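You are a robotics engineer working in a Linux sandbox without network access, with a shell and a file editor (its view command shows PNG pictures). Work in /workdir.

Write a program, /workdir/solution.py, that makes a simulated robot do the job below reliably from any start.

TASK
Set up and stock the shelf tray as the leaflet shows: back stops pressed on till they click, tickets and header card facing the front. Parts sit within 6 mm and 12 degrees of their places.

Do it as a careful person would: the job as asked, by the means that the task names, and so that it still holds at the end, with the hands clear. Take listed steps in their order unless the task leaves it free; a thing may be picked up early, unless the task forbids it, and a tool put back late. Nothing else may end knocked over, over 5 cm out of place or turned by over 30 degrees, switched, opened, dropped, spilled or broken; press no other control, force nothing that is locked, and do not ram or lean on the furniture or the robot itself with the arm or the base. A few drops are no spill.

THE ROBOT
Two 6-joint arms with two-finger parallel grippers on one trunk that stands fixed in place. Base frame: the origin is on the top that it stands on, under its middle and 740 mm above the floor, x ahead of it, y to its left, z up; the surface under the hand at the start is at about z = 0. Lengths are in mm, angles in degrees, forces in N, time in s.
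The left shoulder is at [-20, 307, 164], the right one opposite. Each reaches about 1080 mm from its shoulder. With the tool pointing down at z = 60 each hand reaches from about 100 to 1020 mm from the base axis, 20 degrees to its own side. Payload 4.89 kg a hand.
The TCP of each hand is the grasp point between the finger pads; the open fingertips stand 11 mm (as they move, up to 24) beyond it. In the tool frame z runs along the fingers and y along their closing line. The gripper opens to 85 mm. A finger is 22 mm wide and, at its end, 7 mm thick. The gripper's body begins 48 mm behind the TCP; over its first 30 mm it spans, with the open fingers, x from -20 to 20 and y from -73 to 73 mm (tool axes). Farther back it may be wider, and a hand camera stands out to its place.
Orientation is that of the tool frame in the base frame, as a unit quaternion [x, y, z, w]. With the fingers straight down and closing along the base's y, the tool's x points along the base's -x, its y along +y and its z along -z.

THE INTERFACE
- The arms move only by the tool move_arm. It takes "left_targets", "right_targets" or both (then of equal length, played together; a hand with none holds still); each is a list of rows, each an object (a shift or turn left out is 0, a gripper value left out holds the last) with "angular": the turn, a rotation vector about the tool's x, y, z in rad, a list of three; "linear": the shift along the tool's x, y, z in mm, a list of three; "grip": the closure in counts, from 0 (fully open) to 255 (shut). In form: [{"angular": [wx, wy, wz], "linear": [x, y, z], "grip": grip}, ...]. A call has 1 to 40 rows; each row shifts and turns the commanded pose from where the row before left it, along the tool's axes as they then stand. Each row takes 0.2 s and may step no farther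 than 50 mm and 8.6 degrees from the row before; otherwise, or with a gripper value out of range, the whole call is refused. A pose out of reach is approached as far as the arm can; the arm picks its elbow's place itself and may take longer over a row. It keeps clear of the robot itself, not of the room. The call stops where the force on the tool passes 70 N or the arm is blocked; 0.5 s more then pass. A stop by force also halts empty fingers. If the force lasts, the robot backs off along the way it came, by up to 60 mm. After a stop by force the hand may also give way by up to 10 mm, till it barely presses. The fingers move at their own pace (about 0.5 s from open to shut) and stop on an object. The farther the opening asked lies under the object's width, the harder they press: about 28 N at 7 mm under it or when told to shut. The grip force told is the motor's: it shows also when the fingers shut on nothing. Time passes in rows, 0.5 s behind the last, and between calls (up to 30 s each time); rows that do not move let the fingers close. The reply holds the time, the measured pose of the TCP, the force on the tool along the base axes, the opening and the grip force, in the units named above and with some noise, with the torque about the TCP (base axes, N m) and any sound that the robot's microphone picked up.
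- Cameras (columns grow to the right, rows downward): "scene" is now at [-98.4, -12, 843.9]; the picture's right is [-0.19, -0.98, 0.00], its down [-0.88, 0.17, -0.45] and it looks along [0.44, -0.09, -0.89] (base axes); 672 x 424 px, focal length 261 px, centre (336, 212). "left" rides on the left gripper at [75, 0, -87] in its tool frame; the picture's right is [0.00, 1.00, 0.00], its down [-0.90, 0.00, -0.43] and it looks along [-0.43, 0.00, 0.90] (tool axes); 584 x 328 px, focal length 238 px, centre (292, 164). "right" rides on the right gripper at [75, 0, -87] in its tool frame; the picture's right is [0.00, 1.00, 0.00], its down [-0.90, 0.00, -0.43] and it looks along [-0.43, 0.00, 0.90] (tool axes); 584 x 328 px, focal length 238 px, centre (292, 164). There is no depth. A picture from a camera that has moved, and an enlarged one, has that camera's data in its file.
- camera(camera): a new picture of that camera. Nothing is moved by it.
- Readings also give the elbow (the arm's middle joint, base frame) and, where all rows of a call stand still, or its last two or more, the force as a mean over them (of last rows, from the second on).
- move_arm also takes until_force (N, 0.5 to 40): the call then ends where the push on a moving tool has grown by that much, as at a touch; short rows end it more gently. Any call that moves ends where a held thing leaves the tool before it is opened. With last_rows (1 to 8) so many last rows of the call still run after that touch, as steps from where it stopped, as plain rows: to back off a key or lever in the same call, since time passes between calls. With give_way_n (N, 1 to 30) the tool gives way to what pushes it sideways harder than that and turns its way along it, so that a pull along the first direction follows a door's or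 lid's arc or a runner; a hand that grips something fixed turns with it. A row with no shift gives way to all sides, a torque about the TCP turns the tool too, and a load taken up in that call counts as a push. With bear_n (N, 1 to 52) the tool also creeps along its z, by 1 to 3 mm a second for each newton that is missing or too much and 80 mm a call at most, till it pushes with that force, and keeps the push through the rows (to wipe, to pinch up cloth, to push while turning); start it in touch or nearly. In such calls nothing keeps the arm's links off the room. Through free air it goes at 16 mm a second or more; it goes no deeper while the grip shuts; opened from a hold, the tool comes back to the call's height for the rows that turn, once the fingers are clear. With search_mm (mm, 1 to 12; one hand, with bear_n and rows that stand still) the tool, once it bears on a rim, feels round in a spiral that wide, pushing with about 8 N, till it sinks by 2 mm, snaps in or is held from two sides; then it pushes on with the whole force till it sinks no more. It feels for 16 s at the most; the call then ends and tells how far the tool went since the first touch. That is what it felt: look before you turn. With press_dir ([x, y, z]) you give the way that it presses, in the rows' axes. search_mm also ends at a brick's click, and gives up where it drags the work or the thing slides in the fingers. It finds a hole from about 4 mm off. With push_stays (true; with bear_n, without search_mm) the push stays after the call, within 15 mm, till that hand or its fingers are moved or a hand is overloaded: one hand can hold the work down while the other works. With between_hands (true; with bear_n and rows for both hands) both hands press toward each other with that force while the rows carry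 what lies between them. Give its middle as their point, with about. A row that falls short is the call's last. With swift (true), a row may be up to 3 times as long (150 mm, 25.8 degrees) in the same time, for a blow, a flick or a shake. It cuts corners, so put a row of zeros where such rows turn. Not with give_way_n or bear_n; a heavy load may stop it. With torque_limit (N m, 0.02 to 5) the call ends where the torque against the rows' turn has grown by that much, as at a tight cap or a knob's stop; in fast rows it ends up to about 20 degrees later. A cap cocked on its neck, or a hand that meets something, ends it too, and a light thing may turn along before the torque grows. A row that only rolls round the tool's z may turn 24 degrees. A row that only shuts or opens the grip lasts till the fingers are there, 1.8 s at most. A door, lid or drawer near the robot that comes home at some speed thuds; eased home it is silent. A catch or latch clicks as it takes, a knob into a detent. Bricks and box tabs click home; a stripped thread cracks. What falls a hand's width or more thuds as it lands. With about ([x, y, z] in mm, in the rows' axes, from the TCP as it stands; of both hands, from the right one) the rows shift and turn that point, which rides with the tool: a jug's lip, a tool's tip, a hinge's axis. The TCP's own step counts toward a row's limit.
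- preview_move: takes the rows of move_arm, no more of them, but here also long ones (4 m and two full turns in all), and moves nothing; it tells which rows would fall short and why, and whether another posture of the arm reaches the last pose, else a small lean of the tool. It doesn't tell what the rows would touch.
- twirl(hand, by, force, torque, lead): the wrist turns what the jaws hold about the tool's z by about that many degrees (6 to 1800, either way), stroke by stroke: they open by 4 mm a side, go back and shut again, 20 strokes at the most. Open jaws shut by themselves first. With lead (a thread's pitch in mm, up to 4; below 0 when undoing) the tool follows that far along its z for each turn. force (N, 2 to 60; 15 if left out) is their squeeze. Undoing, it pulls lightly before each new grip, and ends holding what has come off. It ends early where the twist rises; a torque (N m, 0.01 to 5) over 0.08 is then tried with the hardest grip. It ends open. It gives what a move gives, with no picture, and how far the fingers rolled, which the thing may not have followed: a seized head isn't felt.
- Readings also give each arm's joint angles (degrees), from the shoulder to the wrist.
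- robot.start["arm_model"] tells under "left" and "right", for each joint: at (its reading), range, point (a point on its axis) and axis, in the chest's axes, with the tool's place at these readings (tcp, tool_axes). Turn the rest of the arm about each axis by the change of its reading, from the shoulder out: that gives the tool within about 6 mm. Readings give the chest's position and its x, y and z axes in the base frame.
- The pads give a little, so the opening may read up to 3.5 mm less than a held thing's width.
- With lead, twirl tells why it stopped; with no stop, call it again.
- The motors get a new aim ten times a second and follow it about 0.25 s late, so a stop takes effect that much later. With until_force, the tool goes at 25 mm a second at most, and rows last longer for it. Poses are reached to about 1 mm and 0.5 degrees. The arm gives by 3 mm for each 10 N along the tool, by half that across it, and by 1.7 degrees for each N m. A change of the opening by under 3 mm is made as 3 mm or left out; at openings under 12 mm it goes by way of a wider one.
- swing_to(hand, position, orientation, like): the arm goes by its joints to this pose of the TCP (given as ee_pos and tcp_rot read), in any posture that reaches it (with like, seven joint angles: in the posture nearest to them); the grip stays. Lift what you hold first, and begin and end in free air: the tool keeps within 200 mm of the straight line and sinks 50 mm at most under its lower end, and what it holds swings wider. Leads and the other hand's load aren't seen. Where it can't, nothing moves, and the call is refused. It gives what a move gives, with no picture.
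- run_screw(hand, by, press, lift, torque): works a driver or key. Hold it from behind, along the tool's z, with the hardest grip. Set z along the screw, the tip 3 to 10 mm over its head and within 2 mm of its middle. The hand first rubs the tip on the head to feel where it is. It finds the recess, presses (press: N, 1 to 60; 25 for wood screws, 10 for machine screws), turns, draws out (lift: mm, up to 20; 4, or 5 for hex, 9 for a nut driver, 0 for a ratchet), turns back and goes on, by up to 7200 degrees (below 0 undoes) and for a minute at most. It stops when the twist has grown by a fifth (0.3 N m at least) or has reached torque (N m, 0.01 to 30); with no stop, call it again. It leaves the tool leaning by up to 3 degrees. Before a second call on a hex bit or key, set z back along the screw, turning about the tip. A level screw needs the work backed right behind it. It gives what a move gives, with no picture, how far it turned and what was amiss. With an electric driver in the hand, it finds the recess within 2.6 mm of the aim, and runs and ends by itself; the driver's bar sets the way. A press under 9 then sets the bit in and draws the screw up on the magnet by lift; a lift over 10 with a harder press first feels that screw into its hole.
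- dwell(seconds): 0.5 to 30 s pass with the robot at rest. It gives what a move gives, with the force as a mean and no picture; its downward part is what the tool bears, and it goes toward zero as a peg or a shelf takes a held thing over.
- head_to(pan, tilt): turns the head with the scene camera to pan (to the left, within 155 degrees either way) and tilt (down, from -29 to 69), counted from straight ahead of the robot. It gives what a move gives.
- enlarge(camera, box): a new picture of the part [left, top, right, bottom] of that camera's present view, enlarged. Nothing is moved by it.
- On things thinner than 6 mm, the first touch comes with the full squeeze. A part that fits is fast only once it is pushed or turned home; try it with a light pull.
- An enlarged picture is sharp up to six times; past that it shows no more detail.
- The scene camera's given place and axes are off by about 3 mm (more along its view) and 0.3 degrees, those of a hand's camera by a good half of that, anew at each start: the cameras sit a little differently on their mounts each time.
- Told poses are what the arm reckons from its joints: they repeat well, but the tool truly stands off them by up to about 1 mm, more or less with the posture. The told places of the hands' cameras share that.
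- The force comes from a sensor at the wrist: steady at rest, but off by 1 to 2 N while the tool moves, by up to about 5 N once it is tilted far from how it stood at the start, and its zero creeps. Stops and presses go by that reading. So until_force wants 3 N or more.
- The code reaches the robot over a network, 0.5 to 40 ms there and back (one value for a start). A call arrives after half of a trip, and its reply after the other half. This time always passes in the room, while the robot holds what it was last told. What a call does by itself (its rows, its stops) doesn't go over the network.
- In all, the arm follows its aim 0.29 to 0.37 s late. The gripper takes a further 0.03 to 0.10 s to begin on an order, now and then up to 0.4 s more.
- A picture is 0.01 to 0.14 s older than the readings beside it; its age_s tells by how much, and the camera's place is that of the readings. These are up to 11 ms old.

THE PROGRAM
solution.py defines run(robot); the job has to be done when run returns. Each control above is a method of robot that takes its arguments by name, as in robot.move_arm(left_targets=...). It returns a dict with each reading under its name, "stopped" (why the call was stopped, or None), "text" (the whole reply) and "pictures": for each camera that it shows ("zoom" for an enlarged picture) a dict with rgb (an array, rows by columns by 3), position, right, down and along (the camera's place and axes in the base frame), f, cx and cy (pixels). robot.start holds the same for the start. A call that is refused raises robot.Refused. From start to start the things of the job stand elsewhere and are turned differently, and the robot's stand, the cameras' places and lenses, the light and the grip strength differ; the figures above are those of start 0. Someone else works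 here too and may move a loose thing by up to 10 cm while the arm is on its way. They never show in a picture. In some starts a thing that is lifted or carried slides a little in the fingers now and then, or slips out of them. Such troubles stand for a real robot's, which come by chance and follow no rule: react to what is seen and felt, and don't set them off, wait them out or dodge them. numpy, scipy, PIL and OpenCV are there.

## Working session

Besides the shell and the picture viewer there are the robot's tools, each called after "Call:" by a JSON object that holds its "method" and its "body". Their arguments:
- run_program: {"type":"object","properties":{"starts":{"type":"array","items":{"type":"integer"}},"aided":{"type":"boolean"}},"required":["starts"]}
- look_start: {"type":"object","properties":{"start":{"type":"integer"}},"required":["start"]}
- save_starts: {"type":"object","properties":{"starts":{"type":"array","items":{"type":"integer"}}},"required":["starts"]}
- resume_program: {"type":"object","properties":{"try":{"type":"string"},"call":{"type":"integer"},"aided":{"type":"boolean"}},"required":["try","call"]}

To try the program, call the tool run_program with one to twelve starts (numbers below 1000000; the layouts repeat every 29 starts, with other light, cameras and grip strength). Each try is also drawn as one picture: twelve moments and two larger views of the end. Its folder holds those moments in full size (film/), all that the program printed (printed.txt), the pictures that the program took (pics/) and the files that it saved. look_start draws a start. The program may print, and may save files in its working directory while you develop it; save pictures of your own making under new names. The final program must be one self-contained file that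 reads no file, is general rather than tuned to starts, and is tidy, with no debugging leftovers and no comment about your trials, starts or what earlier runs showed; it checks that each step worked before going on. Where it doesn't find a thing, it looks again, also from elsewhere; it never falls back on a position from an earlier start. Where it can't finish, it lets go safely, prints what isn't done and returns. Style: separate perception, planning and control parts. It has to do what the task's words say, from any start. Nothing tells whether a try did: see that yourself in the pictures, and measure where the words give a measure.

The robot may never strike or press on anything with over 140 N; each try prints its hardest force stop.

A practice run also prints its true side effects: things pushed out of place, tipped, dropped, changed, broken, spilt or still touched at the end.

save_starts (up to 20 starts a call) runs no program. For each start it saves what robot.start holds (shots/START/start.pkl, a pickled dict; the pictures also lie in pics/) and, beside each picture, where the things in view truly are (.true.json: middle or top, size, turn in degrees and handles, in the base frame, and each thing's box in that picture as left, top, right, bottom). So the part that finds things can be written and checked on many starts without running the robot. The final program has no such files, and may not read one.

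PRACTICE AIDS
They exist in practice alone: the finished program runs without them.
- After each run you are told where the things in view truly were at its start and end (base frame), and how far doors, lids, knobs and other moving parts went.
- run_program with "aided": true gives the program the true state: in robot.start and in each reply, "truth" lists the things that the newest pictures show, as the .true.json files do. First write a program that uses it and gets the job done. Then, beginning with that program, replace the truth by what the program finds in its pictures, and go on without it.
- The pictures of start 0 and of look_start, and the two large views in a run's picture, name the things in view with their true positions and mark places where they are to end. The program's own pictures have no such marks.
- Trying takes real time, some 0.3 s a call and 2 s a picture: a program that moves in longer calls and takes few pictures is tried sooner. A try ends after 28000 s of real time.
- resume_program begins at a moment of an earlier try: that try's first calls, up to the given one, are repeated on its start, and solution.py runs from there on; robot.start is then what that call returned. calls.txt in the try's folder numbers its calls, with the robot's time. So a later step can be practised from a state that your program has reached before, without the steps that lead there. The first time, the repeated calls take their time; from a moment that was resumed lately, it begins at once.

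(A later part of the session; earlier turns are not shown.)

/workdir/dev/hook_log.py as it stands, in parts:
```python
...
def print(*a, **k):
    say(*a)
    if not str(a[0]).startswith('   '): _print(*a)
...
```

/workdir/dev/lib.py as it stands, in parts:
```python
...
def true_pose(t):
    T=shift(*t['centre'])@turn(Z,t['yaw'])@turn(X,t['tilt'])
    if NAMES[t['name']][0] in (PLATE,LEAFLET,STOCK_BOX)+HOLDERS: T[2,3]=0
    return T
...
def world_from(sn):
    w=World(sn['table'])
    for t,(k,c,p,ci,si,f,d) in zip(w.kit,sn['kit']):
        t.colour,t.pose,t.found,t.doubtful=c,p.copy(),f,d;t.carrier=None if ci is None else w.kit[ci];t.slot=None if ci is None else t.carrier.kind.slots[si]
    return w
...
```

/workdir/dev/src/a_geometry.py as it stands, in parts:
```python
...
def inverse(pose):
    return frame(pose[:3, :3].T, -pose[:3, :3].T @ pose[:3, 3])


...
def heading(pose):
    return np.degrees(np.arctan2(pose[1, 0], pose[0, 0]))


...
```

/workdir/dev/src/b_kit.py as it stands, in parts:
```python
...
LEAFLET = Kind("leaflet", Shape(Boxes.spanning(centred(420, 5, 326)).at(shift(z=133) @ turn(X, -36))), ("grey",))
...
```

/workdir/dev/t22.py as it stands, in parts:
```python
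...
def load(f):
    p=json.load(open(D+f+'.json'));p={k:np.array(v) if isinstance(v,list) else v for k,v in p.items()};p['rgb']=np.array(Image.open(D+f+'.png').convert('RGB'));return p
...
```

```bash
cd /workdir/runs/055_start301; ls; wc -l calls.txt; cat printed.txt | head -30; grep -n "bear_n" calls.txt | cut -c1-200 | head; tail -n 75 calls.txt | cut -c1-170
```

```text
calls.txt
film
film.png
pics
printed.txt
solution.py
402 calls.txt
Setback: the divider slipped out of the fingers.
Setback: there is no way for the right arm.
Setback: there is no way for the right arm.
Setback: the divider wasn't where it had been.
Setback: the divider wasn't where it had been.
Setback: the divider wasn't where it had been.
Setback: the divider wasn't where it had been.
Setback: the divider wasn't where it had been.
Setback: there is no way for the right arm.
Setback: there is no way for the right arm.
Setback: there is no way for the right arm.
Setback: there is no way for the right arm.
Setback: there is no way for the right arm.
Setback: there is no way for the right arm.
Setback: there is no way for the right arm.
Setback: there is no way for the right arm.
Setback: there is no way for the right arm.
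Setback: there is no way for the right arm.
Setback: the right arm didn't get through: stopped in row 4 (right hand): the held thing left the tool; the commanded pose is now the measured one.
Setback: there is no way for the right arm.
Setback: the divider wasn't where it had been.
Setback: the divider wasn't where it had been.
Setback: the divider wasn't where it had been.
Setback: the divider wasn't where it had been.
Setback: the divider wasn't where it had been.
Setback: the divider wasn't where it had been.
Not in place: divider, fence, purple carton, green carton, red carton, purple ticket, green ticket, red ticket, header card
328 982.8 s enlarge
329 988.6 s move_arm
330 988.6 s enlarge
331 1002.3 s move_arm
332 1008.0 s move_arm
333 1008.0 s camera
334 1008.0 s enlarge
335 1014.1 s move_arm
336 1019.2 s move_arm
337 1019.2 s camera
338 1024.0 s move_arm
339 1024.1 s camera
340 1029.8 s move_arm
341 1029.8 s camera
342 1029.8 s enlarge
343 1033.7 s move_arm
344 1033.7 s enlarge
345 1039.3 s move_arm
346 1039.4 s enlarge
347 1044.9 s move_arm
348 1044.9 s enlarge
349 1059.0 s move_arm
350 1064.8 s move_arm
351 1064.8 s camera
352 1064.9 s enlarge
353 1071.1 s move_arm
354 1076.2 s move_arm
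355 1076.2 s camera
356 1081.1 s move_arm
357 1081.1 s camera
358 1086.9 s move_arm
359 1086.9 s camera
360 1087.0 s enlarge
361 1090.3 s move_arm
362 1090.3 s enlarge
363 1097.2 s move_arm
364 1097.2 s enlarge
365 1102.6 s move_arm
366 1102.7 s enlarge
367 1116.8 s move_arm
368 1122.4 s move_arm
369 1122.4 s camera
370 1122.5 s enlarge
371 1128.7 s move_arm
372 1133.8 s move_arm
373 1133.8 s camera
374 1138.6 s move_arm
375 1138.6 s camera
376 1144.4 s move_arm
377 1144.5 s camera
378 1144.5 s enlarge
379 1148.8 s move_arm
380 1148.8 s enlarge
381 1154.5 s move_arm
382 1154.5 s enlarge
383 1160.0 s move_arm
384 1160.0 s enlarge
385 1177.5 s move_arm
386 1183.1 s move_arm
387 1183.2 s camera
388 1183.2 s enlarge
389 1189.3 s move_arm
390 1194.4 s move_arm
391 1194.4 s camera
392 1199.3 s move_arm
393 1199.3 s camera
394 1205.5 s move_arm
395 1205.5 s camera
396 1205.6 s enlarge
397 1209.7 s move_arm
398 1209.7 s enlarge
399 1215.4 s move_arm
400 1215.4 s enlarge
401 1220.9 s move_arm
402 1220.9 s enlarge
```

```bash
cd /workdir/runs/055_start301; ls pics | grep png | wc -l; ls pics | grep png | sed -n '100,175p' | tr '\n' ' '; ls film; cat /workdir/tile.py; sed -n 105,121p /workdir/dev/src/b_kit.py; sed -n 290,363p /workdir/dev/src/d_look.py
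```

```text
174
293_zoom.png 295_zoom.png 297_right.png 298_zoom.png 300_right.png 303_right.png 305_right.png 306_zoom.png 308_zoom.png 310_zoom.png 312_zoom.png 314_right.png 315_zoom.png 318_zoom.png 328_right.png 330_right.png 332_right.png 333_zoom.png 335_zoom.png 337_zoom.png 339_zoom.png 341_right.png 342_zoom.png 345_right.png 347_right.png 349_right.png 350_zoom.png 352_zoom.png 354_zoom.png 356_zoom.png 359_left.png 360_zoom.png 364_right.png 366_right.png 369_right.png 370_zoom.png 372_zoom.png 374_zoom.png 376_zoom.png 380_left.png 381_zoom.png 384_right.png 386_right.png 388_right.png 389_zoom.png 391_zoom.png 393_zoom.png 395_zoom.png 399_left.png 400_zoom.png 403_right.png 405_right.png 407_right.png 408_zoom.png 410_zoom.png 412_zoom.png 414_zoom.png 418_left.png 419_zoom.png 422_right.png 424_right.png 426_right.png 427_zoom.png 429_zoom.png 431_zoom.png 433_zoom.png 437_left.png 438_zoom.png 441_right.png 443_right.png 445_right.png 446_zoom.png 448_zoom.png 450_zoom.png 452_zoom.png 00_0s.png
01_47s.png
02_74s.png
03_142s.png
04_191s.png
05_274s.png
06_348s.png
07_494s.png
08_621s.png
09_901s.png
10_1059s.png
11_1221s.png
import sys
from PIL import Image
def tile(out,files,cols=2,scale=1.0):
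    ims=[Image.open(f).convert('RGB') for f in files]
    if scale!=1: ims=[i.resize((int(i.width*scale),int(i.height*scale)),Image.LANCZOS) for i in ims]
    w=max(i.width for i in ims);h=max(i.height for i in ims)
    rows=(len(ims)+cols-1)//cols
    S=Image.new('RGB',(w*cols,h*rows))
    for k,i in enumerate(ims): S.paste(i,((k%cols)*w,(k//cols)*h))
    S.save(out)
if __name__=='__main__':
    tile(sys.argv[1],sys.argv[4:],int(sys.argv[2]),float(sys.argv[3]))
            lines += [(*apply(slot.floor, [(-half, y, slot.rim), (half, y, slot.rim)]), Z, Z) for y in (-mouth, mouth)]
    return Kind("plate", Shape(Boxes.joined(boxes), lines=lines, spacing=4.0), ("grey",), slots=slots)


def holder_kind(kind, length, depth, rim, places):
    slots = [Slot(kind, shift(x, y, HOLDER_TOP), rim) for x, y in places]
    boxes = [Boxes.spanning(footed(length, depth, HOLDER_TOP))] + [slot_walls(slot, (3, 1.2), 4.2) for slot in slots]
    return Kind(f"{kind.name} holder", Shape(Boxes.joined(boxes), spacing=4.0), ("wood",), slots=slots)


PLATE = plate_kind()
HOLDERS = (holder_kind(HEADER, 225, 60, 32, [(0, 0)]),
           holder_kind(DIVIDER, 150, 140, 12, [(0, y) for y in (-51, -17, 17, 51)]),
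           holder_kind(FENCE, 250, 45, 12, [(0, 0)]),
           holder_kind(TICKET, 230, 40, 12, [(x, 0) for x in (-75, 0, 75)]))
LEAFLET = Kind("leaflet", Shape(Boxes.spanning(centred(420, 5, 326)).at(shift(z=133) @ turn(X, -36))), ("grey",))
STOCK_BOX = Kind("stock box", Shape([footed(110, 65, 75)]), ("yellow",))
    total, seen = weigh(sights, skin, poses)
    return total * np.abs(total) / (seen + 1e-6)


def climb(score, poses, freedoms, rounds=18, tries=12, keep=3):
    """Improves each pose by ever smaller random steps, dropping the worst on the way; the best come first."""
    random, best = np.random.default_rng(0), score(poses)
    for scale in np.geomspace(1, 0.04, rounds):
        steps = scale * random.normal(size=(len(poses) * tries, len(freedoms))) @ np.array(freedoms, float)
        guesses = np.repeat(poses, tries, 0)
        guesses[:, :3, :3] = Rotation.from_rotvec(np.radians(steps[:, 3:])).as_matrix() @ guesses[:, :3, :3]
        guesses[:, :3, 3] += steps[:, :3]
        scores = score(guesses).reshape(-1, tries)
        better = scores.max(1) > best
        poses = np.where(better[:, None, None], guesses[np.arange(len(poses)) * tries + scores.argmax(1)], poses)
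        best = np.maximum(best, scores.max(1))
        order = np.argsort(-best)[:max(keep, int(0.8 * len(poses)))]
        poses, best = poses[order], best[order]
    return poses


def hot_spots(sights, colours, spans, height, size, count=14):
    """Where the most unexplained colour gathers at this height."""
    points = table_grid(spans, 8, height)
    heat = np.zeros(points.shape[:2], np.float32)
    for sight in sights:
        layers = sample(sight.evidence(colours), sight.view.project(points)[0], 0)
        heat += np.maximum(layers[..., 0], -0.03) * (np.linalg.norm(points - sight.view.eye, axis=2) < layers[..., 1])
    heat, points, spots = ndimage.gaussian_filter(heat, size / 50).ravel(), points.reshape(-1, 3) * (1, 1, 0), []
    for _ in range(count):
        spots.append(points[np.argmax(heat)])
        heat[np.linalg.norm(points - spots[-1], axis=1) < max(size / 3.5, 35)] = -99
    return spots


@dataclass
class Find:
    pose: np.ndarray
    share: float            # how well the colours agree, from -1 to 1
    looks: float            # about how many clear views show it

    @classmethod
    def at(cls, sights, skin, pose):
        (total,), (seen,) = weigh(sights, skin, pose[None])
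        return cls(pose, total / (seen + 1e-6), 4 * seen / skin.area)

    @property
    def sure(self):
        return self.share > 0.35 and self.looks > 0.12


def polish(sights, skin, pose, size, turns=(0, 0, 0)):
    """The likeliest pose on the table near the given one, which is also tried turned on the spot."""
    starts = np.array([shift(*pose[:3, 3]) @ turn(Z, degrees) @ frame(pose[:3, :3]) for degrees in turns])
    best = climb(functools.partial(merit, sights, skin), starts, on_table(max(6, size / 20), 8), keep=len(turns))
    return Find.at(sights, skin, best[0])


def search(sights, skin, kind, spans, rests=None):
    """The likeliest pose of a thing that rests on the table within these spans."""
    size, starts, rough = kind.shape.size.max(), [], skin.thinned()
    colours, points, _ = max(skin.groups, key=lambda group: np.linalg.norm(group[2], axis=1).sum())
    for rest in rests or kind.rests:
        heights = apply(rest, points)[:, 2]
        x, y, z = apply(rest, points[heights <= np.median(heights) + 4]).mean(0)
        turns = range(0, 180 if rest[2, 2] > 0.9 and kind is not LEAFLET else 360, 15)
        for spot in hot_spots(sights, colours, spans, z, size):
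            poses = np.array([shift(*spot) @ turn(Z, degrees) @ shift(*(size / 8 * np.array(step) - (x, y))) @ rest
                              for degrees in turns for step in ((0, 0), (1, 0), (-1, 0), (0, 1), (0, -1))])
            scores = merit(sights, rough, poses)
            starts += [(scores[i], poses[i]) for i in np.argsort(-scores)[:2]]
    starts = np.array([pose for _, pose in sorted(starts, key=lambda start: -start[0])[:30]])
    best = climb(functools.partial(merit, sights, skin), starts, on_table(max(10, size / 12), 12))[0]
    return polish(sights, skin, best, size, (0, 0, 0, 90, 180, 180, 180, 270))
```

```bash
cd /workdir/runs/055_start301; python3 /workdir/tile.py /tmp/t.png 3 0.8 pics/297_right.png pics/300_right.png pics/303_right.png pics/305_right.png pics/308_zoom.png pics/310_zoom.png pics/314_right.png pics/315_zoom.png pics/318_zoom.png
```

```text
(no output)
```

View /tmp/t.png

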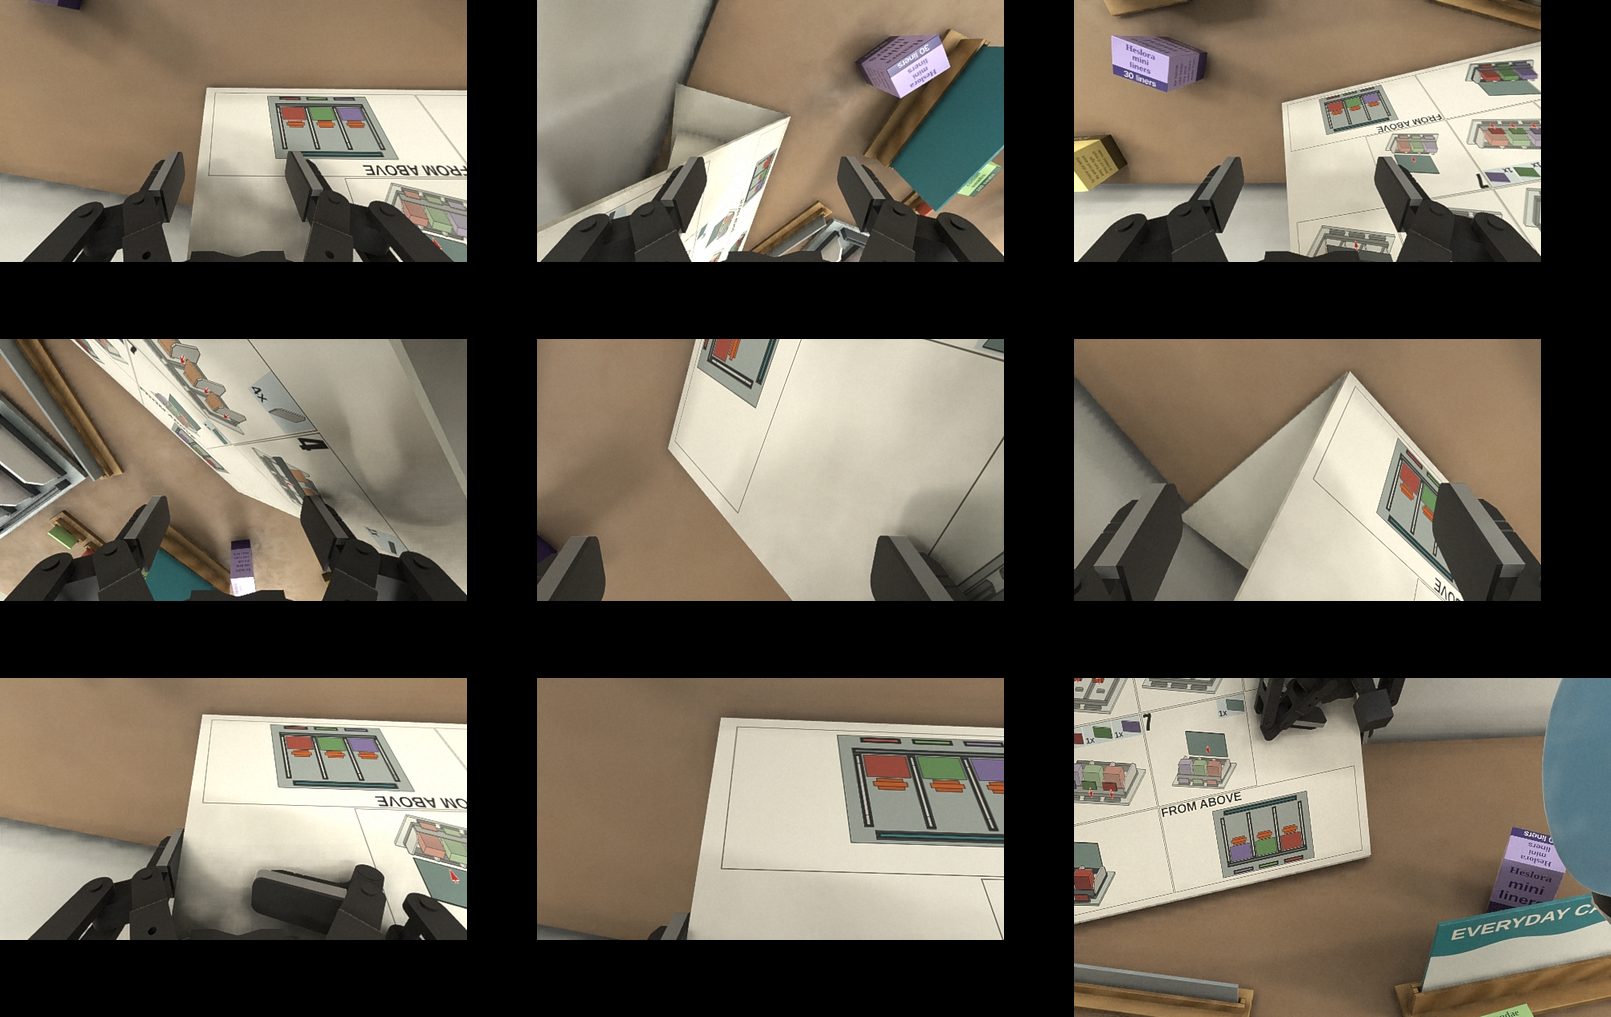

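```bash
cd /workdir/dev; cat xlib.py | head -80; ls -t *.py | head -12; cat $(ls -t *.py | head -1) | head -50; python3 - <<'E'
import json
for n in ('297_right','314_right','300_right'):
    print(n, json.load(open(f'/workdir/runs/055_start301/pics/{n}.json')))
E
ls /workdir/shots | tr '\n' ' '
```

```text
import numpy as np, pickle
from scipy.spatial.transform import Rotation as Rot
def Rz(d): return Rot.from_euler('z',d,degrees=True).as_matrix()
def Ry(d): return Rot.from_euler('y',d,degrees=True).as_matrix()
def Rx(d): return Rot.from_euler('x',d,degrees=True).as_matrix()
DOWN=np.diag([-1.,1,-1])
class X:
    def __init__(s,robot):
        s.robot=robot; s.r=robot.start; s.log=[]
    def upd(s,r):
        if 'left_ee_pos' in r: s.r=r
        return r
    def pose(s,h):
        return np.array(s.r[h+'_ee_pos']),Rot.from_quat(s.r[h+'_tcp_rot']).as_matrix()
    def rows(s,h,p,R,step=45,ang=8,grip=None):
        p0,R0=s.pose(h)
        rv=Rot.from_matrix(R0.T@R).as_rotvec()
        n=int(max(1,np.ceil(np.linalg.norm(p-p0)/step),np.ceil(np.degrees(np.linalg.norm(rv))/ang)))
        rows=[];Rc=R0
        for i in range(n):
            row={'linear':(Rc.T@((p-p0)/n)).tolist(),'angular':(rv/n).tolist()}
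            if grip is not None: row['grip']=grip
            rows.append(row);Rc=Rc@Rot.from_rotvec(rv/n).as_matrix()
        return rows
    def go(s,h,p,R,step=45,ang=8,grip=None,hold=1,**kw):
        p=np.array(p,float)
        rows=s.rows(h,p,R,step,ang,grip)+[{}]*hold
        r=s.upd(s.robot.move_arm(**{h+'_targets':rows},**kw))
        p1,R1=s.pose(h)
        print('go',h,np.round(p,1),'err',np.round(p1-p,2),np.round(np.degrees(Rot.from_matrix(R1@R.T).as_rotvec()),2),'F',r[h+'_force'],'gap',r[h+'_finger_gap'],r['stopped'],r[h+'_joint angles'])
        return r
    def grip(s,h,g):
        r=s.upd(s.robot.move_arm(**{h+'_targets':[{'grip':int(g)}]}))
        print('grip',g,r[h+'_finger_gap'],r[h+'_grasp_force'],r[h+'_force'])
        return r
    def keep(s,p,cam,tag):
        s.log.append(dict(pic=p,cam=cam,tag=tag,state={k:v for k,v in s.r.items() if k not in('pictures','text')}))
        return p
    def shot(s,cam,tag=''):
        return s.keep(s.robot.camera(camera=cam)['pictures'][cam],cam,tag)
    def zoom(s,cam,box,tag=''):
        return s.keep(s.robot.enlarge(camera=cam,box=[int(b) for b in box])['pictures']['zoom'],cam,tag)
    def look(s,h,target,dist,yaw,pitch=0):
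        R=Rz(yaw)@DOWN@Ry(pitch)
        al=R@np.array([-0.43,0,0.903]); c=np.array(target)-al*dist
        return s.go(h,c-R@np.array([75,0,-87.]),R)
    def save(s,name='log.pkl'): pickle.dump(s.log,open(name,'wb'))
def cbox(z,cx=292,cy=164,w=584,h=328): return [cx-w/2/z,cy-h/2/z,cx+w/2/z,cy+h/2/z]
t24.py
t23.py
t22.py
t21.py
t20.py
hook_y.py
hook_x.py
mkresume.py
mc.py
t19.py
hook_probe.py
t18.py
from lib import *
for name in sys.argv[1:]:
    try:
        R=load_run(name);P=R['pics'];i=0
        old=[l.split('fallen divider')[1].strip() for l in open(f'../runs/{name}/trace.txt') if 'fallen divider' in l]
        print(name,'OLD',[(o[2:o.index(']')+1],o[-4:]) for o in old[:3]])
        n=0
        while i<len(P) and n<2:
            if 'look_round' not in P[i]['tag']: i+=1;continue
            j=i
            while j<len(P) and 'look_round' in P[j]['tag']: j+=1
            k=j
            while k<len(P) and k<j+3 and 'pin_down' in P[k]['tag']: k+=1
            w=world_from(P[i]['world']);lost=[p for p in w.kit if p.kind is DIVIDER and not p.found and (not p.carrier or p.carrier.found)]
            if lost and k>j:
                views=[view_at(e) for e in P[i:j]];close=[view_at(e) for e in P[j:k]]
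                for pose in likely_poses(views,w,lost[0])[:2]:
                    sp,sup=fit_fallen(close,w,lost[0],pose);print('   new',sp.pose[:3,3].round(),sp.carrier and sp.carrier.name,round(sup,2))
                n+=1
            i=k
    except Exception as e: print(name,'ERR',repr(e)[:80])
297_right {'position': [577.1, -169.4, 198.0], 'right': [-0.2466, 0.9691, 0.0016], 'down': [0.8745, 0.2219, 0.4312], 'along': [0.4175, 0.1077, -0.9023], 'f': 237.7, 'cx': 292.0, 'cy': 164.0, 'age_s': 0.127}
314_right {'position': [616.7, -159.1, 205.1], 'right': [-0.2535, 0.9673, 0.0114], 'down': [0.8616, 0.2203, 0.4572], 'along': [0.4398, 0.1258, -0.8892], 'f': 237.7, 'cx': 292.0, 'cy': 164.0, 'age_s': 0.136}
300_right {'position': [715.5, -270.5, 307.2], 'right': [-0.8653, -0.5014, -0.0028], 'down': [-0.4538, 0.7807, 0.4297], 'along': [-0.2133, 0.373, -0.9029], 'f': 237.7, 'cx': 292.0, 'cy': 164.0, 'age_s': 0.135}
0 1 10 11 12 13 14 15 16 17 18 19 2 20 21 22 23 24 25 26 27 28 3 4 5 6 7 8 9 
```

```bash
cd /workdir/dev; sed -n 1,330p src/f_plan.py
```

```text
def own_slack(posture, hand):
    """By how much an arm with its load keeps clear of itself and the trunk; below zero it doesn't."""
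    links, root, hand = posture.links, posture.hull[posture.ROOT], hand.at(posture.tool)
    load = hand[len(OPEN_HAND):]
    return min(root.clearance(links[posture.WRIST]) - 8, root.clearance(hand) - 7, links[posture.FOREARM].clearance(hand) - 15,
               TRUNK.clearance(hand) - 18, TRUNK.clearance(posture.hull) - 11, load.clearance(TURRETS) - 3,
               np.linalg.norm((posture.tool[:3, 3] - base_of(posture.side))[:2]) - INNER_REACH)


def slack(posture, hand, obstacles, margin):
    """The same, also for the room."""
    if posture is None:
        return -99.0
    return min(hand.at(posture.tool).clearance(obstacles, max(margin, 0) + 30) - margin,
               posture.hull[posture.BEYOND].clearance(obstacles) - 8, own_slack(posture, hand))


def slack_between(posture, hand, neighbour, far_hand=OPEN_HAND):
    """The same for the other arm."""
    hand, far_hand = hand.at(posture.tool), far_hand.at(neighbour.tool)
    return min(neighbour.hull.clearance(posture.hull), neighbour.hull.clearance(hand),
               posture.hull.clearance(far_hand), hand.clearance(far_hand, 60) - 12) - 26


def upright(side, pan, roll=0):
    """The posture in which an arm waits."""
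    return Posture(side, (pan, 0, 30, 30, 90, roll))


def swing(a, b):
    """The postures from one to another, with all joints moving together."""
    count = int(np.ceil(np.abs(a.joints - b.joints) @ SWEEPS / 2)) + 1
    return [Posture(a.side, joints) for joints in np.linspace(a.joints, b.joints, count + 1)]


@dataclass
class Reach:
    """A hand on a part, with a clear way to it, and the other arm's rests that leave that way clear."""
    side: str
    grasp: Grasp
    tool: np.ndarray
    rests: list
    cost: float
    way: np.ndarray = None          # the direction that the hand comes from
    lift: np.ndarray = None         # its first move once it has the part


@dataclass
class Carry:
    part: Thing
    spot: Spot
    pick: Reach
    put: Reach
    cost: float
    meeting: np.ndarray = None      # the part's pose as it goes from one hand to the other


@dataclass
class Slide:
    """A straight pull on a lying part, with the fingertips on top of it."""
    part: Thing
    side: str
    gap: float
    tool: np.ndarray
    motion: np.ndarray              # of the part and the hand, in the base frame
    rests: list


@contextlib.contextmanager
def supposed(part, spot):
    """For planning ahead, takes a part as set down at a spot."""
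    before = dict(vars(part))
    vars(part).update(vars(spot), found=True, doubtful=False, hold=None)
    yield
    vars(part).update(before)


def cheapest(carries):
    return min(filter(None, carries), key=lambda carry: carry.cost, default=None)


def suits(grasp, spot):
    """Whether a part can be set down there from above in this grasp."""
    tool = spot.pose @ grasp.tool
    return tool[2, 2] < -0.42 and abs(tool[2, 1]) < 0.15 and (grasp.final or not spot.slot or spot.carrier.kind is not PLATE)


class Planner:
    """Chooses hands, grasps and ways, for the world and the arms as they now stand."""

    def __init__(self, world, postures, barred=(), stalls=()):
        self.world, self.postures, self.barred, self.stalls = world, postures, barred, stalls
        self.random = np.random.default_rng(0)
        self.pans = {side: self.pan_span(postures[side]) for side in SIDES}
        self.rests = {side: self.rest_postures(side) for side in SIDES}

    def obstacles(self, *without):
        return Boxes.joined([self.world.room(), self.world.obstacles(*without)])

    def pan_span(self, posture):
        """How far an arm can pan before its shoulder meets something."""
        obstacles, now = self.world.obstacles(), posture.joints[0]

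        def room(pan):
            return upright(posture.side, pan).hull[Posture.SHOULDER].clearance(obstacles)

        least = min(3.0, room(now) - 0.01)
        return [list(itertools.takewhile(lambda pan: room(pan) >= least, np.arange(now, 170 * way, way)))[-1]
                for way in (-1, 1)]

    def rest_postures(self, side):
        low, high = self.pans[side]
        pans = sorted(set(np.clip((-135, -90, -62, -45, 0, 40, 80), low, high).round()))
        postures, obstacles = [upright(side, pan) for pan in pans], self.obstacles()
        return [posture for posture in postures if slack(posture, OPEN_HAND, obstacles, 30) > 5]

    def rests_beside(self, postures, hand):
        """The other arm's rests that leave room for these postures."""
        return [rest for rest in self.rests[other(postures[0].side)]
                if all(slack_between(posture, hand, rest) >= 0 for posture in postures)]

    def reaching(self, side, tool):
        """The posture for a pose that the arm can get to, or None."""
        posture, (low, high) = Posture.reaching(side, tool), self.pans[side]
        barred = any(side == failed and max(difference(tool, pose)) < 25 for failed, pose in self.barred)
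        return posture if posture and low - 1 <= posture.joints[0] <= high + 1 and not barred else None

    def outlook(self, side, point, height, degrees):
        """A pose, with the tool at this height and turned about so far, from which the hand's camera sees a point."""
        obstacles, sight = self.obstacles(), CAMERA_MOUNT[:3, 2]
        aimed = CAMERA_MOUNT[:3, 3] + sight * (height - CAMERA_MOUNT[2, 3]) / sight[2]
        steps = itertools.product(both_signs((0, 1, 2, 3)), both_signs((0, 1, 2, 3)), both_signs((0, 1, 2)), (0, 1, 2))
        for x, y, turns, up in sorted(steps, key=np.linalg.norm):
            tool = (shift(point[0] + x * height / 6, point[1] + y * height / 6, up * 40)
                    @ turn(Z, degrees + 20 * turns) @ DOWN @ shift(*-aimed))
            posture = self.reaching(side, tool)
            if slack(posture, OPEN_HAND, obstacles, TRAVEL_MARGIN + 5) >= 0 and self.rests_beside([posture], OPEN_HAND):
                return posture
        return None

    def reach(self, side, part, pose, grasp, gap, slanting=False):
        """How a hand with this opening comes down to the part at this pose, steeply or along its fingers, or None."""
        tool, obstacles = pose @ grasp.tool, self.obstacles(part)
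        way = -tool[:3, 2] if slanting else way_out(tool)
        lift = way_out(tool) if slanting and part.slot else way
        steps = [along(way, out) for out in (0, 104, 20, 45, 70)] + [along(lift, 40)] * (lift is not way)
        postures = [self.reaching(side, step @ tool) for step in steps]
        if None in postures:
            return None
        load = Boxes.joined([gripper(gap), part.kind.shape.boxes.at(inverse(grasp.tool))])
        least = min(slack(postures[0], gripper(grasp.width), obstacles, GRASP_MARGIN),
                    *(own_slack(posture, load) for posture in [postures[1]] + postures[3:]))
        obstacles = Boxes.joined([obstacles, part.kind.shape.boxes.at(pose)])
        for posture in postures:
            least = least if least < 0 else min(least, slack(posture, gripper(gap), obstacles, GRASP_MARGIN))
        rests = least >= 0 and self.rests_beside(postures[:2], load)
        if not rests:
            return None
        distance = np.linalg.norm(tool[:2, 3] - base_of(side)[:2])
        return Reach(side, grasp, tool, rests, 4 / (1 + least) + max(0, distance - 750) / 80 + 3 * slanting
                     + (postures[0].joints[5] / 170) ** 4 + 2 * (1 - len(rests) / len(self.rests[other(side)])), way, 30 * lift)

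    def approach(self, side, part, grasp):
        """How an empty hand gets to a grasp on a part, or None."""
        reach = functools.partial(self.reach, side, part, part.pose, grasp, grasp.opening)
        may_slant = (part.pose @ grasp.tool)[2, 2] > -0.8 and way_out(part.pose @ grasp.tool)[2] > 0.98
        return reach() or (reach(slanting=True) if may_slant else None)

    def picks(self, part):
        """The grasps on a part where it is, and a function that tells the reaches for one of them."""
        pose, hold = part.pose, part.hold
        if hold:
            return [hold.grasp], lambda grasp: [Reach(hold.side, grasp, pose @ grasp.tool, [], 0)]

        @functools.lru_cache(maxsize=None)
        def reaches(grasp):
            return list(filter(None, (self.approach(side, part, grasp) for side in SIDES)))

        return grasps_on(part), reaches

    def vacant(self, part, spot):
        """Whether no stray part lies in the way down to a spot."""
        strays = Boxes.joined(thing.boxes for thing in self.world.things
                              if thing.kind in PARTS and thing is not part and not self.world.in_place(thing))
        return all(part.kind.shape.boxes.at(shift(z=up) @ spot.pose).clearance(strays) > 0 for up in (0, part.kind.height))

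    def puts(self, part, side, grasp, spots):
        for spot in spots:
            put = suits(grasp, spot) and self.vacant(part, spot) and self.reach(side, part, spot.pose, grasp, grasp.release)
            if put:
                # A ticket is set in with the camera over the tray's front, where no carton hides the plate.
                put.cost += 2 * (spot.carrier is self.world.plate and part.kind is TICKET and grasp.tool[1, 0] > 0)
                yield spot, put

    def direct(self, part, picks, spots):
        """The cheapest carry in one hand."""
        (grasps, reaches), carries = picks, []
        for grasp in [grasp for grasp in grasps if suits(grasp, spots[0])]:
            if any(grasp.cost > carry.cost - 1 for carry in carries) or len(carries) > 7:
                break
            carries += [Carry(part, spot, pick, put, grasp.cost + pick.cost + put.cost
                              + difference(part.pose, spot.pose)[1] / 180)
                        for pick in reaches(grasp) for spot, put in self.puts(part, pick.side, grasp, spots)]
        return cheapest(carries)

    def handed_over(self, part, picks, spots):
        """The cheapest carry in which one hand takes the part from the other."""
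        grasps, reaches = picks
        starts = list(itertools.islice(itertools.chain.from_iterable(map(reaches, grasps)), 80))
        ends = [end for grasp in top_grasps(part.kind) if starts and grasp.final and grasp.opening > grasp.width + 10
                for side in SIDES for end in self.puts(part, side, grasp, spots)]
        carries = [Carry(part, spot, pick, put, 10 + pick.grasp.cost + pick.cost + put.grasp.cost + put.cost)
                   for pick in starts for spot, put in ends if put.side != pick.side]
        apart = (carry for carry in sorted(carries, key=lambda carry: carry.cost) if share(carry.pick.grasp, carry.put.grasp))
        for carry in itertools.islice(apart, 25):
            carry.meeting = self.meeting(carry)
            if carry.meeting is not None:
                return carry
        return None

    def meeting(self, carry):
        """A pose in mid-air at which both hands can hold the part, or None."""
        reaches = carry.pick, carry.put
        left, right = (reach.grasp.tool for reach in sorted(reaches, key=lambda reach: reach.side))
        apart = unit(right[:3, 2] - left[:3, 2])
        ahead = unit(np.cross(left[:3, 2] + right[:3, 2] + 0.01 * left[:3, 0], apart))
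        level, obstacles = inverse(frame(np.column_stack([ahead, apart, np.cross(ahead, apart)]))), self.obstacles(carry.part)
        for pitch, yaw, y, x in itertools.product((0, 30, 60), (0, 25, -25), (0, 150, -150, 300, -300), (380, 280, 480)):
            pose = shift(x, y, 300) @ turn(Z, yaw) @ turn(Y, -pitch) @ level
            postures = [[self.reaching(reach.side, pose @ reach.grasp.tool @ shift(z=-back)) for back in (0, 60, 120)]
                        for reach in reaches]
            if (all(slack(posture, loaded(carry.part, reach.grasp), obstacles, 30) >= 0
                    for reach, way in zip(reaches, postures) for posture in way)
                    and postures[0][0].hull.clearance(postures[1][0].hull) > 25
                    and all(self.rests_beside(way[::2], OPEN_HAND) for way in postures)):
                return pose
        return None

    def free_points(self, part):
        """Open points on the table, the roomiest near the part first; most of them within reach of both hands."""
        (near, _), (right, left) = self.world.table
        size = part.kind.shape.size.max()
        points = table_grid(((near + 150, 600), (right + 150, left - 150)), 30, 10).reshape(-1, 3)
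        room = np.minimum(self.world.obstacles(part).distance(points), 110 + size / 4)
        nearer, farther = np.sort([np.linalg.norm((points - base_of(side))[:, :2], axis=1) for side in SIDES], 0)
        worth = room - 0.15 * np.linalg.norm(points - part.position, axis=1) + 0.6 * np.minimum(nearer, 380)
        chosen = []
        for i in np.argsort(-worth):
            if (room[i] > 16 + size / 2 and nearer[i] > 250 and (len(chosen) < 3 or farther[i] < 820)
                    and all(np.linalg.norm(points[i, :2] - point) > 80 for point in chosen)):
                chosen.append(points[i, :2])
        return chosen[:9]

    def way_stations(self, part, standing):
        """Groups of like spots where the part can stand, or lie, till it is taken anew."""
        if standing and part.kind not in (STOP, CARTON):
            return [[Spot(holder.pose @ slot.floor @ shift(z=part.kind.height / 2) @ turn(Z, flip), holder, slot)]
                    for holder in self.world.things if holder.kind in HOLDERS for slot in holder.kind.slots
                    if slot.takes(part.kind) and self.world.sitting_in(slot) in (None, part) for flip in (0, 180)]
        rests = part.kind.rests[:1] if standing else [max(lying_ways(part.kind), key=lambda rest: rest[2, :3] @ part.pose[2, :3])]
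        return [[Spot(shift(*point) @ turn(Z, degrees + flip) @ rest) for flip in ((0, 180) if standing else (0,))]
                for point in self.free_points(part) for degrees in range(0, 180 if standing else 360, 60) for rest in rests]

    def next_carry(self, slots):
        """The cheapest carry towards one of these slots, by as few way stations as can be."""
        parts = [part for part in self.world.kit if part.hold] or self.world.loose_parts
        pairs = [(part, slot) for slot in (slots if len(slots[0].kind.colours) > 1 else slots[:1])
                 for part in parts if (part.kind, part.colour) == (slot.kind, slot.colour)]
        direct = {pair: self.plan(*pair, 0) for pair in pairs}
        roundabout = filter(None, (self.plan(*pair) for pair in pairs if not direct[pair]))
        if slots[0].kind is CARTON:
            # A carton in the tray may stand in a shoulder's way, so those that change hands are fetched first.
            carry = next(roundabout, None) or cheapest(direct.values())
        else:
            carry = cheapest(direct.values()) or next(roundabout, None)
        carry = carry or self.make_room(pairs)
        if carry:
            carry.put.rests = self.open_rests(carry)
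        return carry

    def make_room(self, pairs):
        """A carry that takes aside a part which keeps a hand or a shoulder from one of these parts and slots."""
        wanted = [part for part, _ in pairs]
        for part in self.world.loose_parts:
            if part not in wanted and not part.carrier and not any(other_part.hold for other_part in wanted):
                with supposed(part, Spot(shift(z=-1000))):
                    later = Planner(self.world, self.postures, self.barred)
                    helps = any(later.plan(*pair, 1) for pair in pairs)
                carry = helps and self.set_down(part)
                if carry:
                    return carry
        return None

    def open_rests(self, carry):
        """Those rests of the idle arm from which it still gets to the most parts after this carry."""
        with supposed(carry.part, carry.spot):
            busy, obstacles = Posture.reaching(carry.put.side, carry.put.tool), self.world.obstacles()
            rests = [rest for rest in carry.put.rests if rest.hull[Posture.SHOULDER].clearance(obstacles) > 2]
            spans = [tuple(np.round(self.pan_span(rest), -1)) for rest in rests]
            if len(set(spans)) < 2:
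                return rests or carry.put.rests
            counts = {}
            for span, rest in dict(zip(spans, rests)).items():
                later = Planner(self.world, {busy.side: busy, rest.side: rest})
                counts[span] = sum(any(map(reaches, grasps)) for grasps, reaches in map(later.picks, self.world.loose_parts))
        return [rest for rest, span in zip(rests, spans) if counts[span] == max(counts.values())]

    def plan(self, part, slot, stops=2):
        """The next carry towards a slot of the plate, by at most so many way stations."""
        plate, picks = self.world.plate, self.picks(part)
        spots = [Spot(seat, plate, slot) for seat in self.world.seats(slot)]
        carry = not part.doubtful and self.direct(part, picks, spots)
        if carry or not stops:
            return carry or None
        return (self.detour(part, slot, self.direct, picks, True, 0)
                or not part.doubtful and self.handed_over(part, picks, spots)
                or self.detour(part, slot, self.handed_over, picks, True, 0)
                or stops > 1 and self.detour(part, slot, self.direct, picks, False, 1) or None)

    def detour(self, part, slot, means, picks, standing, stops):
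        """The best carry to a way station from which the part can go on."""
        options = []
        for spots in self.way_stations(part, standing):
            first = means(part, picks, spots)
            if first:
                with supposed(part, first.spot):
                    second = self.plan(part, slot, stops)
                if second:
```

```bash
cd /workdir/dev; cat lib.py; cat t20.py | head -40; cat errs.py | head -40; grep -h -i -A12 leaflet ../shots/11/pics/*scene*.true.json | head -40; ls ../runs | tail -80 | tr '\n' ' '
```

```text
import glob,os
_D=os.path.dirname(os.path.abspath(__file__))
exec(compile(''.join(open(f).read() for f in sorted(glob.glob(_D+'/src/*.py'))),'solution','exec'))
import pickle,json,time,sys
def start(s): return pickle.load(open(f'{_D}/../shots/{s}/start.pkl','rb'))
def truth(s):
    return json.load(open(f'{_D}/../shots/{s}/pics/000_scene.true.json'))['things']
def tool_of(r,h): return frame(Rotation.from_quat(r[h+'_tcp_rot']).as_matrix(),r[h+'_ee_pos'])
def joints_of(r,h): return np.delete(r[h+'_joint angles'],2)
from PIL import Image
def load_run(name):
    """log entries with pictures attached lazily"""
    d=f'{_D}/../runs/{name}'; R=pickle.load(open(d+'/log.pkl','rb'))
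    files=sorted((f for f in glob.glob(d+'/pics/*.png') if not os.path.basename(f).startswith('000_')),key=lambda f:int(os.path.basename(f).split('_')[0]))
    P=[e for e in R['log'] if 'pic' in e]
    if len(files)==len(P):
        for e,f in zip(P,files): e['file']=f
    else:
        for e,f in zip(P,files): e['file']=f
        print('picture count differs',len(files),len(P))
    R['pics']=P
    return R
def pic(e):
    p=dict(e['pic']); p['rgb']=np.array(Image.open(e['file']).convert('RGB')); return p
def robot_of(st):
    P=[Posture(h,joints_of(st,h)) for h in SIDES]
    return Boxes.joined([MAST_FOOT]+[gripper(round(st[h+'_finger_gap'])).at(tool_of(st,h)) for h in SIDES]), Balls.joined([MAST]+[p.links for p in P])
NAMES={'back stop':(STOP,'orange'),'lane divider':(DIVIDER,'grey'),'front fence':(FENCE,'grey'),'mini liner carton':(CARTON,'purple'),'cotton swab carton':(CARTON,'green'),'fabric plaster carton':(CARTON,'red'),'header card':(HEADER,'teal'),**{c+' price ticket':(TICKET,c) for c in COLOURS},
 'shelf tray plate':(PLATE,'grey'),'shelf tray leaflet':(LEAFLET,'grey'),'ticket card box':(STOCK_BOX,'yellow'),'card holder':(HOLDERS[0],'wood'),'divider holder':(HOLDERS[1],'wood'),'fence holder':(HOLDERS[2],'wood'),'ticket holder':(HOLDERS[3],'wood')}
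def true_pose(t):
    T=shift(*t['centre'])@turn(Z,t['yaw'])@turn(X,t['tilt'])
    if NAMES[t['name']][0] in (PLATE,LEAFLET,STOCK_BOX)+HOLDERS: T[2,3]=0
    return T
def merged(lists):
    th=[]
    for t in (t for l in lists for t in l):
        if t['name'] in NAMES and not any(u['name']==t['name'] and np.linalg.norm(np.array(u['centre'])-t['centre'])<20 for u in th): th.append(t)
    return th
def compare(world,th,quiet=False):
    out=[];worst=0
    for t in th:
        k,c=NAMES[t['name']];T=true_pose(t)
        m=min((x for x in world.things if x.kind is k and x.colour==c),key=lambda x:np.linalg.norm(x.pose[:3,3]-T[:3,3]),default=None)
        if m is None: out.append(f'MISS {c} {k.name}');continue
        d=np.linalg.norm(m.pose[:3,3]-T[:3,3]); a=min(difference(m.pose@turn(Z,f),T)[1] for f in ((0,) if k in (PLATE,LEAFLET) else (0,180)))
        if d>5 or a>5 or not quiet: out.append(f"{'BAD ' if d>8 or a>8 else ''}{m.name.replace(' ','_')}:{d:.0f}/{a:.0f}")
    return ' '.join(out)
def draw(view,things,scale=1):
    im=cv2.resize(view.rgb,None,fx=scale,fy=scale,interpolation=cv2.INTER_CUBIC).copy()
    for t in things:
        for body in t.kind.shape.bodies:
            for a,b,_,_ in convex_edges(body):
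                p,s=view.project(apply(t.pose,[a,b]))
                if s.min()>0.02 and np.abs(p).max()<5000: cv2.line(im,tuple((p[0]*scale*4-2).astype(int)),tuple((p[1]*scale*4-2).astype(int)),(0,255,255),1,cv2.LINE_AA,2)
    return im
def views_of(R,entries,errors=False):
    L={c:Lens(0.25 if c=='scene' else 1.0,R['errors'][c] if errors else np.zeros(6)) for c in ('scene','left','right')}
    for e in R['pics']:
        if e['pic']['f']<345 and ('survey' in e['tag'] or 'calib' in e['tag']): View(pic(e),L[e['side']],*robot_of(e['state'])).balance()
    return [View(pic(e),L[e['side']],*robot_of(e['state'])) for e in entries]
PAL=dict(table=(90,60,40),wood=(230,170,60),grey=(220,220,220),orange=(255,110,0),red=(255,0,40),purple=(160,60,255),green=(0,220,0),teal=(0,200,220),yellow=(255,255,0))
def classes(v): return sum(v.member([c])[...,None]*np.array(PAL[c]) for c in PAINTS).astype(np.uint8)
def world_from(sn):
    w=World(sn['table'])
    for t,(k,c,p,ci,si,f,d) in zip(w.kit,sn['kit']):
        t.colour,t.pose,t.found,t.doubtful=c,p.copy(),f,d;t.carrier=None if ci is None else w.kit[ci];t.slot=None if ci is None else t.carrier.kind.slots[si]
    return w
def view_at(e,sn=None):
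    sn=sn or e['world'];B,A=robot_of(e['state']);w=world_from(sn)
    if e['world']: B=Boxes.joined([B]+[w.kit[i].kind.shape.boxes.at(tool_of(e['state'],h)@p) for h,(i,p) in e['world']['holds'].items()])
    return View(pic(e),Lens(*sn['lenses'][e['side']]),B,A)
from lib import *
for name in sys.argv[1:]:
    R=load_run(name);out=[]
    for e in R['pics']:
        if e['tag'].startswith('take<take_aim') or 'take_aim' in e['tag'].split('<')[:2]:
            w=world_from(e['world']);v=view_at(e)
            if np.linalg.norm(np.array(e['state'][e['side']+'_ee_pos'])[:2]-w.plate.position[:2])>170: continue
            t=time.time();a=refine([v],w,w.plate,5);b=refine([v],w,w.plate,18)
            out.append(f"{a.support:.2f}/{b.support:.2f}/{difference(a.pose,b.pose)[0]:.0f}")
    print(name,' '.join(out),f'{time.time()-t:.2f}s')
from lib import *
import glob,re
rows=[]
for d in sorted(sum((glob.glob(f'/workdir/runs/{r}_start*') for r in sys.argv[1].split(',')),[])):
    R=pickle.load(open(d+'/log.pkl','rb')); L=R['log']
    for i,e in enumerate(L):
        if 'pic' in e and 'take_aim' in e['tag'] and e['world']['holds'].get(e['side']):
            k,hp=e['world']['holds'][e['side']]; name,col=e['world']['kit'][k][:2]; kind=next(x for x in PARTS if x.name==name)
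            n=L[i+1]
            if not n['truth'] or 'lower' not in n['tag']: continue
            tp=[t for t in n['truth'] if 'plate' in t['name']]
            bel=tool_of(n['state'],e['side'])@hp
            ts=[t for t in n['truth'] if NAMES.get(t['name'],(0,))[0] is kind]
            if not tp or not ts: continue
            t=min(ts,key=lambda t:np.linalg.norm(t['centre']-bel[:3,3]))
            seats=[true_pose(tp[0])@s.seat for s in PLATE.slots if s.kind is kind]
            seat=min(seats,key=lambda s:np.linalg.norm((s-bel)[:2,3]))
            if np.linalg.norm((seat-bel)[:2,3])>10: continue
            ax=bel[:3,:3].T; sgn=np.sign((tool_of(n['state'],e['side'])[:3,0]@bel[:3,0]))
            hold=ax@(t['centre']-bel[:3,3]); aim=ax@(bel-seat)[:3,3]
            rows.append((os.path.basename(d),n['n'],name,e['side'],hold*(sgn,1,1),aim*(sgn,1,1),t['tilt']))
for k in dict.fromkeys(r[2] for r in rows):
    S=[r for r in rows if r[2]==k]; H=np.array([r[4] for r in S]); A=np.array([r[5] for r in S])
    print(k,len(S),'hold mean',H.mean(0).round(1),'sd',H.std(0).round(1),'| aim mean',A.mean(0)[:2].round(1),'sd',A.std(0)[:2].round(1),'| total sd',(H+A).std(0)[:2].round(1))
    for r in S:
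        if np.abs((r[4]+r[5])[:2]).max()>2.6 or abs(r[4][2])>3: print('    ',r[0],r[1],r[3],r[4].round(1),r[5][:2].round(1),r[6])
032_start79 032_start8 032_start80 032_start82 032_start83 032_start84 032_start86 033_start103 033_start110 033_start114 033_start84 033_start87 033_start90 033_start92 033_start94 033_start97 033_start99 034_start103 035_start103 035_start114 035_start116 035_start119 035_start143 035_start144 036_start103 036_start146 036_start147 036_start149 036_start151 036_start153 036_start154 036_start156 036_start158 036_start159 037_start159 037_start160 037_start162 037_start163 037_start164 037_start165 037_start166 037_start167 037_start169 037_start170 038_start154 039_start154 040_start154 041_start154 042_start154 043_start203 043_start207 043_start211 043_start215 043_start219 043_start223 043_start227 043_start231 043_start235 043_start239 044_start203 045_start154 046_start154 047_start154 048_start154 049_start154 050_start154 051_start203 052_start171 052_start175 052_start180 053_start180 054_start175 054_start184 054_start190 055_start301 055_start304 055_start307 055_start310 055_start313 055_start316 
```

```bash
cd /workdir/dev; cat > t25.py <<'E'
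from lib import *
from multiprocessing import Pool
def one(d):
    try:
        R=pickle.load(open(d+'/log.pkl','rb'))
        e=[e for e in R['log'] if 'pic' in e and e.get('world') and 'survey' not in e['tag']][0]
        w=world_from(e['world']);s=int(d.split('start')[1])
        lf=[t for t in w.kit if t.kind is LEAFLET][0]
        th=[t for f in glob.glob(f'../shots/{s%29}/pics/*.true.json') for t in json.load(open(f))['things'] if 'leaflet' in t['name']]
        if not th: return f'{d[-12:]} no truth'
        T=true_pose(th[0]);o=inverse(T)@lf.pose
        return f"{d[-12:]} L{s%29} {o[:2,3].round()} {heading(o):.1f} found={lf.found} at {T[:2,3].round()}"
    except Exception as e: return f'{d[-12:]} {e!r}'[:60]
if __name__=='__main__':
    ds=[d for d in sorted(glob.glob('../runs/0[3-5]*')) if os.path.exists(d+'/log.pkl')]
    with Pool(4) as p:
        for l in sorted(p.map(one,ds),key=lambda l:l.split()[1]): print(l)
E
python3 t25.py; grep -h -i leaflet ../shots/11/pics/*.true.json | head -3 | cut -c1-100; python3 -c "
import json,glob
for f in glob.glob('../shots/11/pics/*.true.json'):
    print([t for t in json.load(open(f))['things'] if 'leaflet' in t['name']])"
```

```text
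048_start154 IndexError('list index out of range')
/033_start99 L12 [-0. 10.] -0.3 found=True at [ 659. -123.]
/031_start72 L14 [1. 8.] -1.2 found=True at [618. 156.]
036_start159 L14 [-0.  9.] -1.2 found=True at [618. 156.]
037_start159 L14 [-1.  8.] -1.6 found=True at [618. 156.]
/032_start15 L15 [-2. 13.] -3.1 found=True at [674. -33.]
037_start160 L15 [ 1. 13.] -2.4 found=True at [674. -33.]
033_start103 L16 [ 0. 10.] -2.0 found=True at [631. 173.]
035_start103 L16 [-2.  7.] -1.3 found=True at [631. 173.]
036_start103 L16 [-1. 12.] -3.1 found=True at [631. 173.]
054_start190 L16 [-2. 13.] -2.6 found=True at [631. 173.]
/031_start75 L17 [-0.  2.] -0.1 found=True at [667.  74.]
037_start162 L17 [-4.  7.] -1.0 found=True at [667.  74.]
/031_start76 L18 [ 2. 10.] -3.0 found=True at [637.  66.]
037_start163 L18 [ 1. 10.] -2.2 found=True at [637.  66.]
/030_start60 L2 [4. 9.] -2.0 found=True at [645.  15.]
036_start147 L2 [-2.  8.] -0.6 found=True at [645.  15.]
/031_start78 L20 [ 2. 11.] -0.8 found=True at [674. 204.]
037_start165 L20 [3. 6.] 0.3 found=True at [674. 204.]
/032_start80 L22 [ 4. 11.] -1.7 found=True at [627.  79.]
037_start167 L22 [-1.  8.] -1.9 found=True at [627.  79.]
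033_start110 L23 [1. 7.] -1.6 found=True at [607. 100.]
/032_start82 L24 [ 1. 10.] -1.7 found=True at [658. 126.]
037_start169 L24 [0. 6.] -1.7 found=True at [658. 126.]
/032_start83 L25 [ 2. 15.] -0.9 found=True at [646.  68.]
037_start170 L25 [ 7. 10.] -1.7 found=True at [646.  68.]
033_start114 L27 [-0.  8.] -1.5 found=True at [637.  71.]
035_start114 L27 [-0.  9.] -1.8 found=True at [637.  71.]
035_start143 L27 [-2. 10.] -1.5 found=True at [637.  71.]
/032_start86 L28 [-2.  5.] -1.6 found=True at [606. 135.]
035_start144 L28 [-3. 10.] -2.2 found=True at [606. 135.]
/030_start62 L4 [2. 7.] -1.7 found=True at [682.  57.]
036_start149 L4 [3. 8.] -1.6 found=True at [682.  57.]
/033_start92 L5 [-2. 10.] -2.8 found=True at [670. 203.]
/030_start67 L9 [-0.  8.] -1.2 found=True at [663. -72.]
036_start154 L9 [-1. 11.] -2.7 found=True at [663. -72.]
049_start154 L9 [-1. 11.] -2.7 found=True at [663. -72.]
050_start154 L9 [-1. 11.] -2.7 found=True at [663. -72.]
/030_start59 no truth
/030_start64 no truth
/030_start69 no truth
/031_start71 no truth
/031_start77 no truth
/032_start10 no truth
/032_start79 no truth
s/032_start8 no truth
/032_start84 no truth
/033_start84 no truth
/033_start87 no truth
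/033_start90 no truth
/033_start94 no truth
/033_start97 no truth
035_start116 no truth
035_start119 no truth
036_start146 no truth
036_start151 no truth
036_start153 no truth
036_start156 no truth
036_start158 no truth
037_start164 no truth
037_start166 no truth
044_start203 no truth
051_start203 no truth
052_start171 no truth
052_start175 no truth
052_start180 no truth
053_start180 no truth
054_start175 no truth
054_start184 no truth
[]
[]
[]
```

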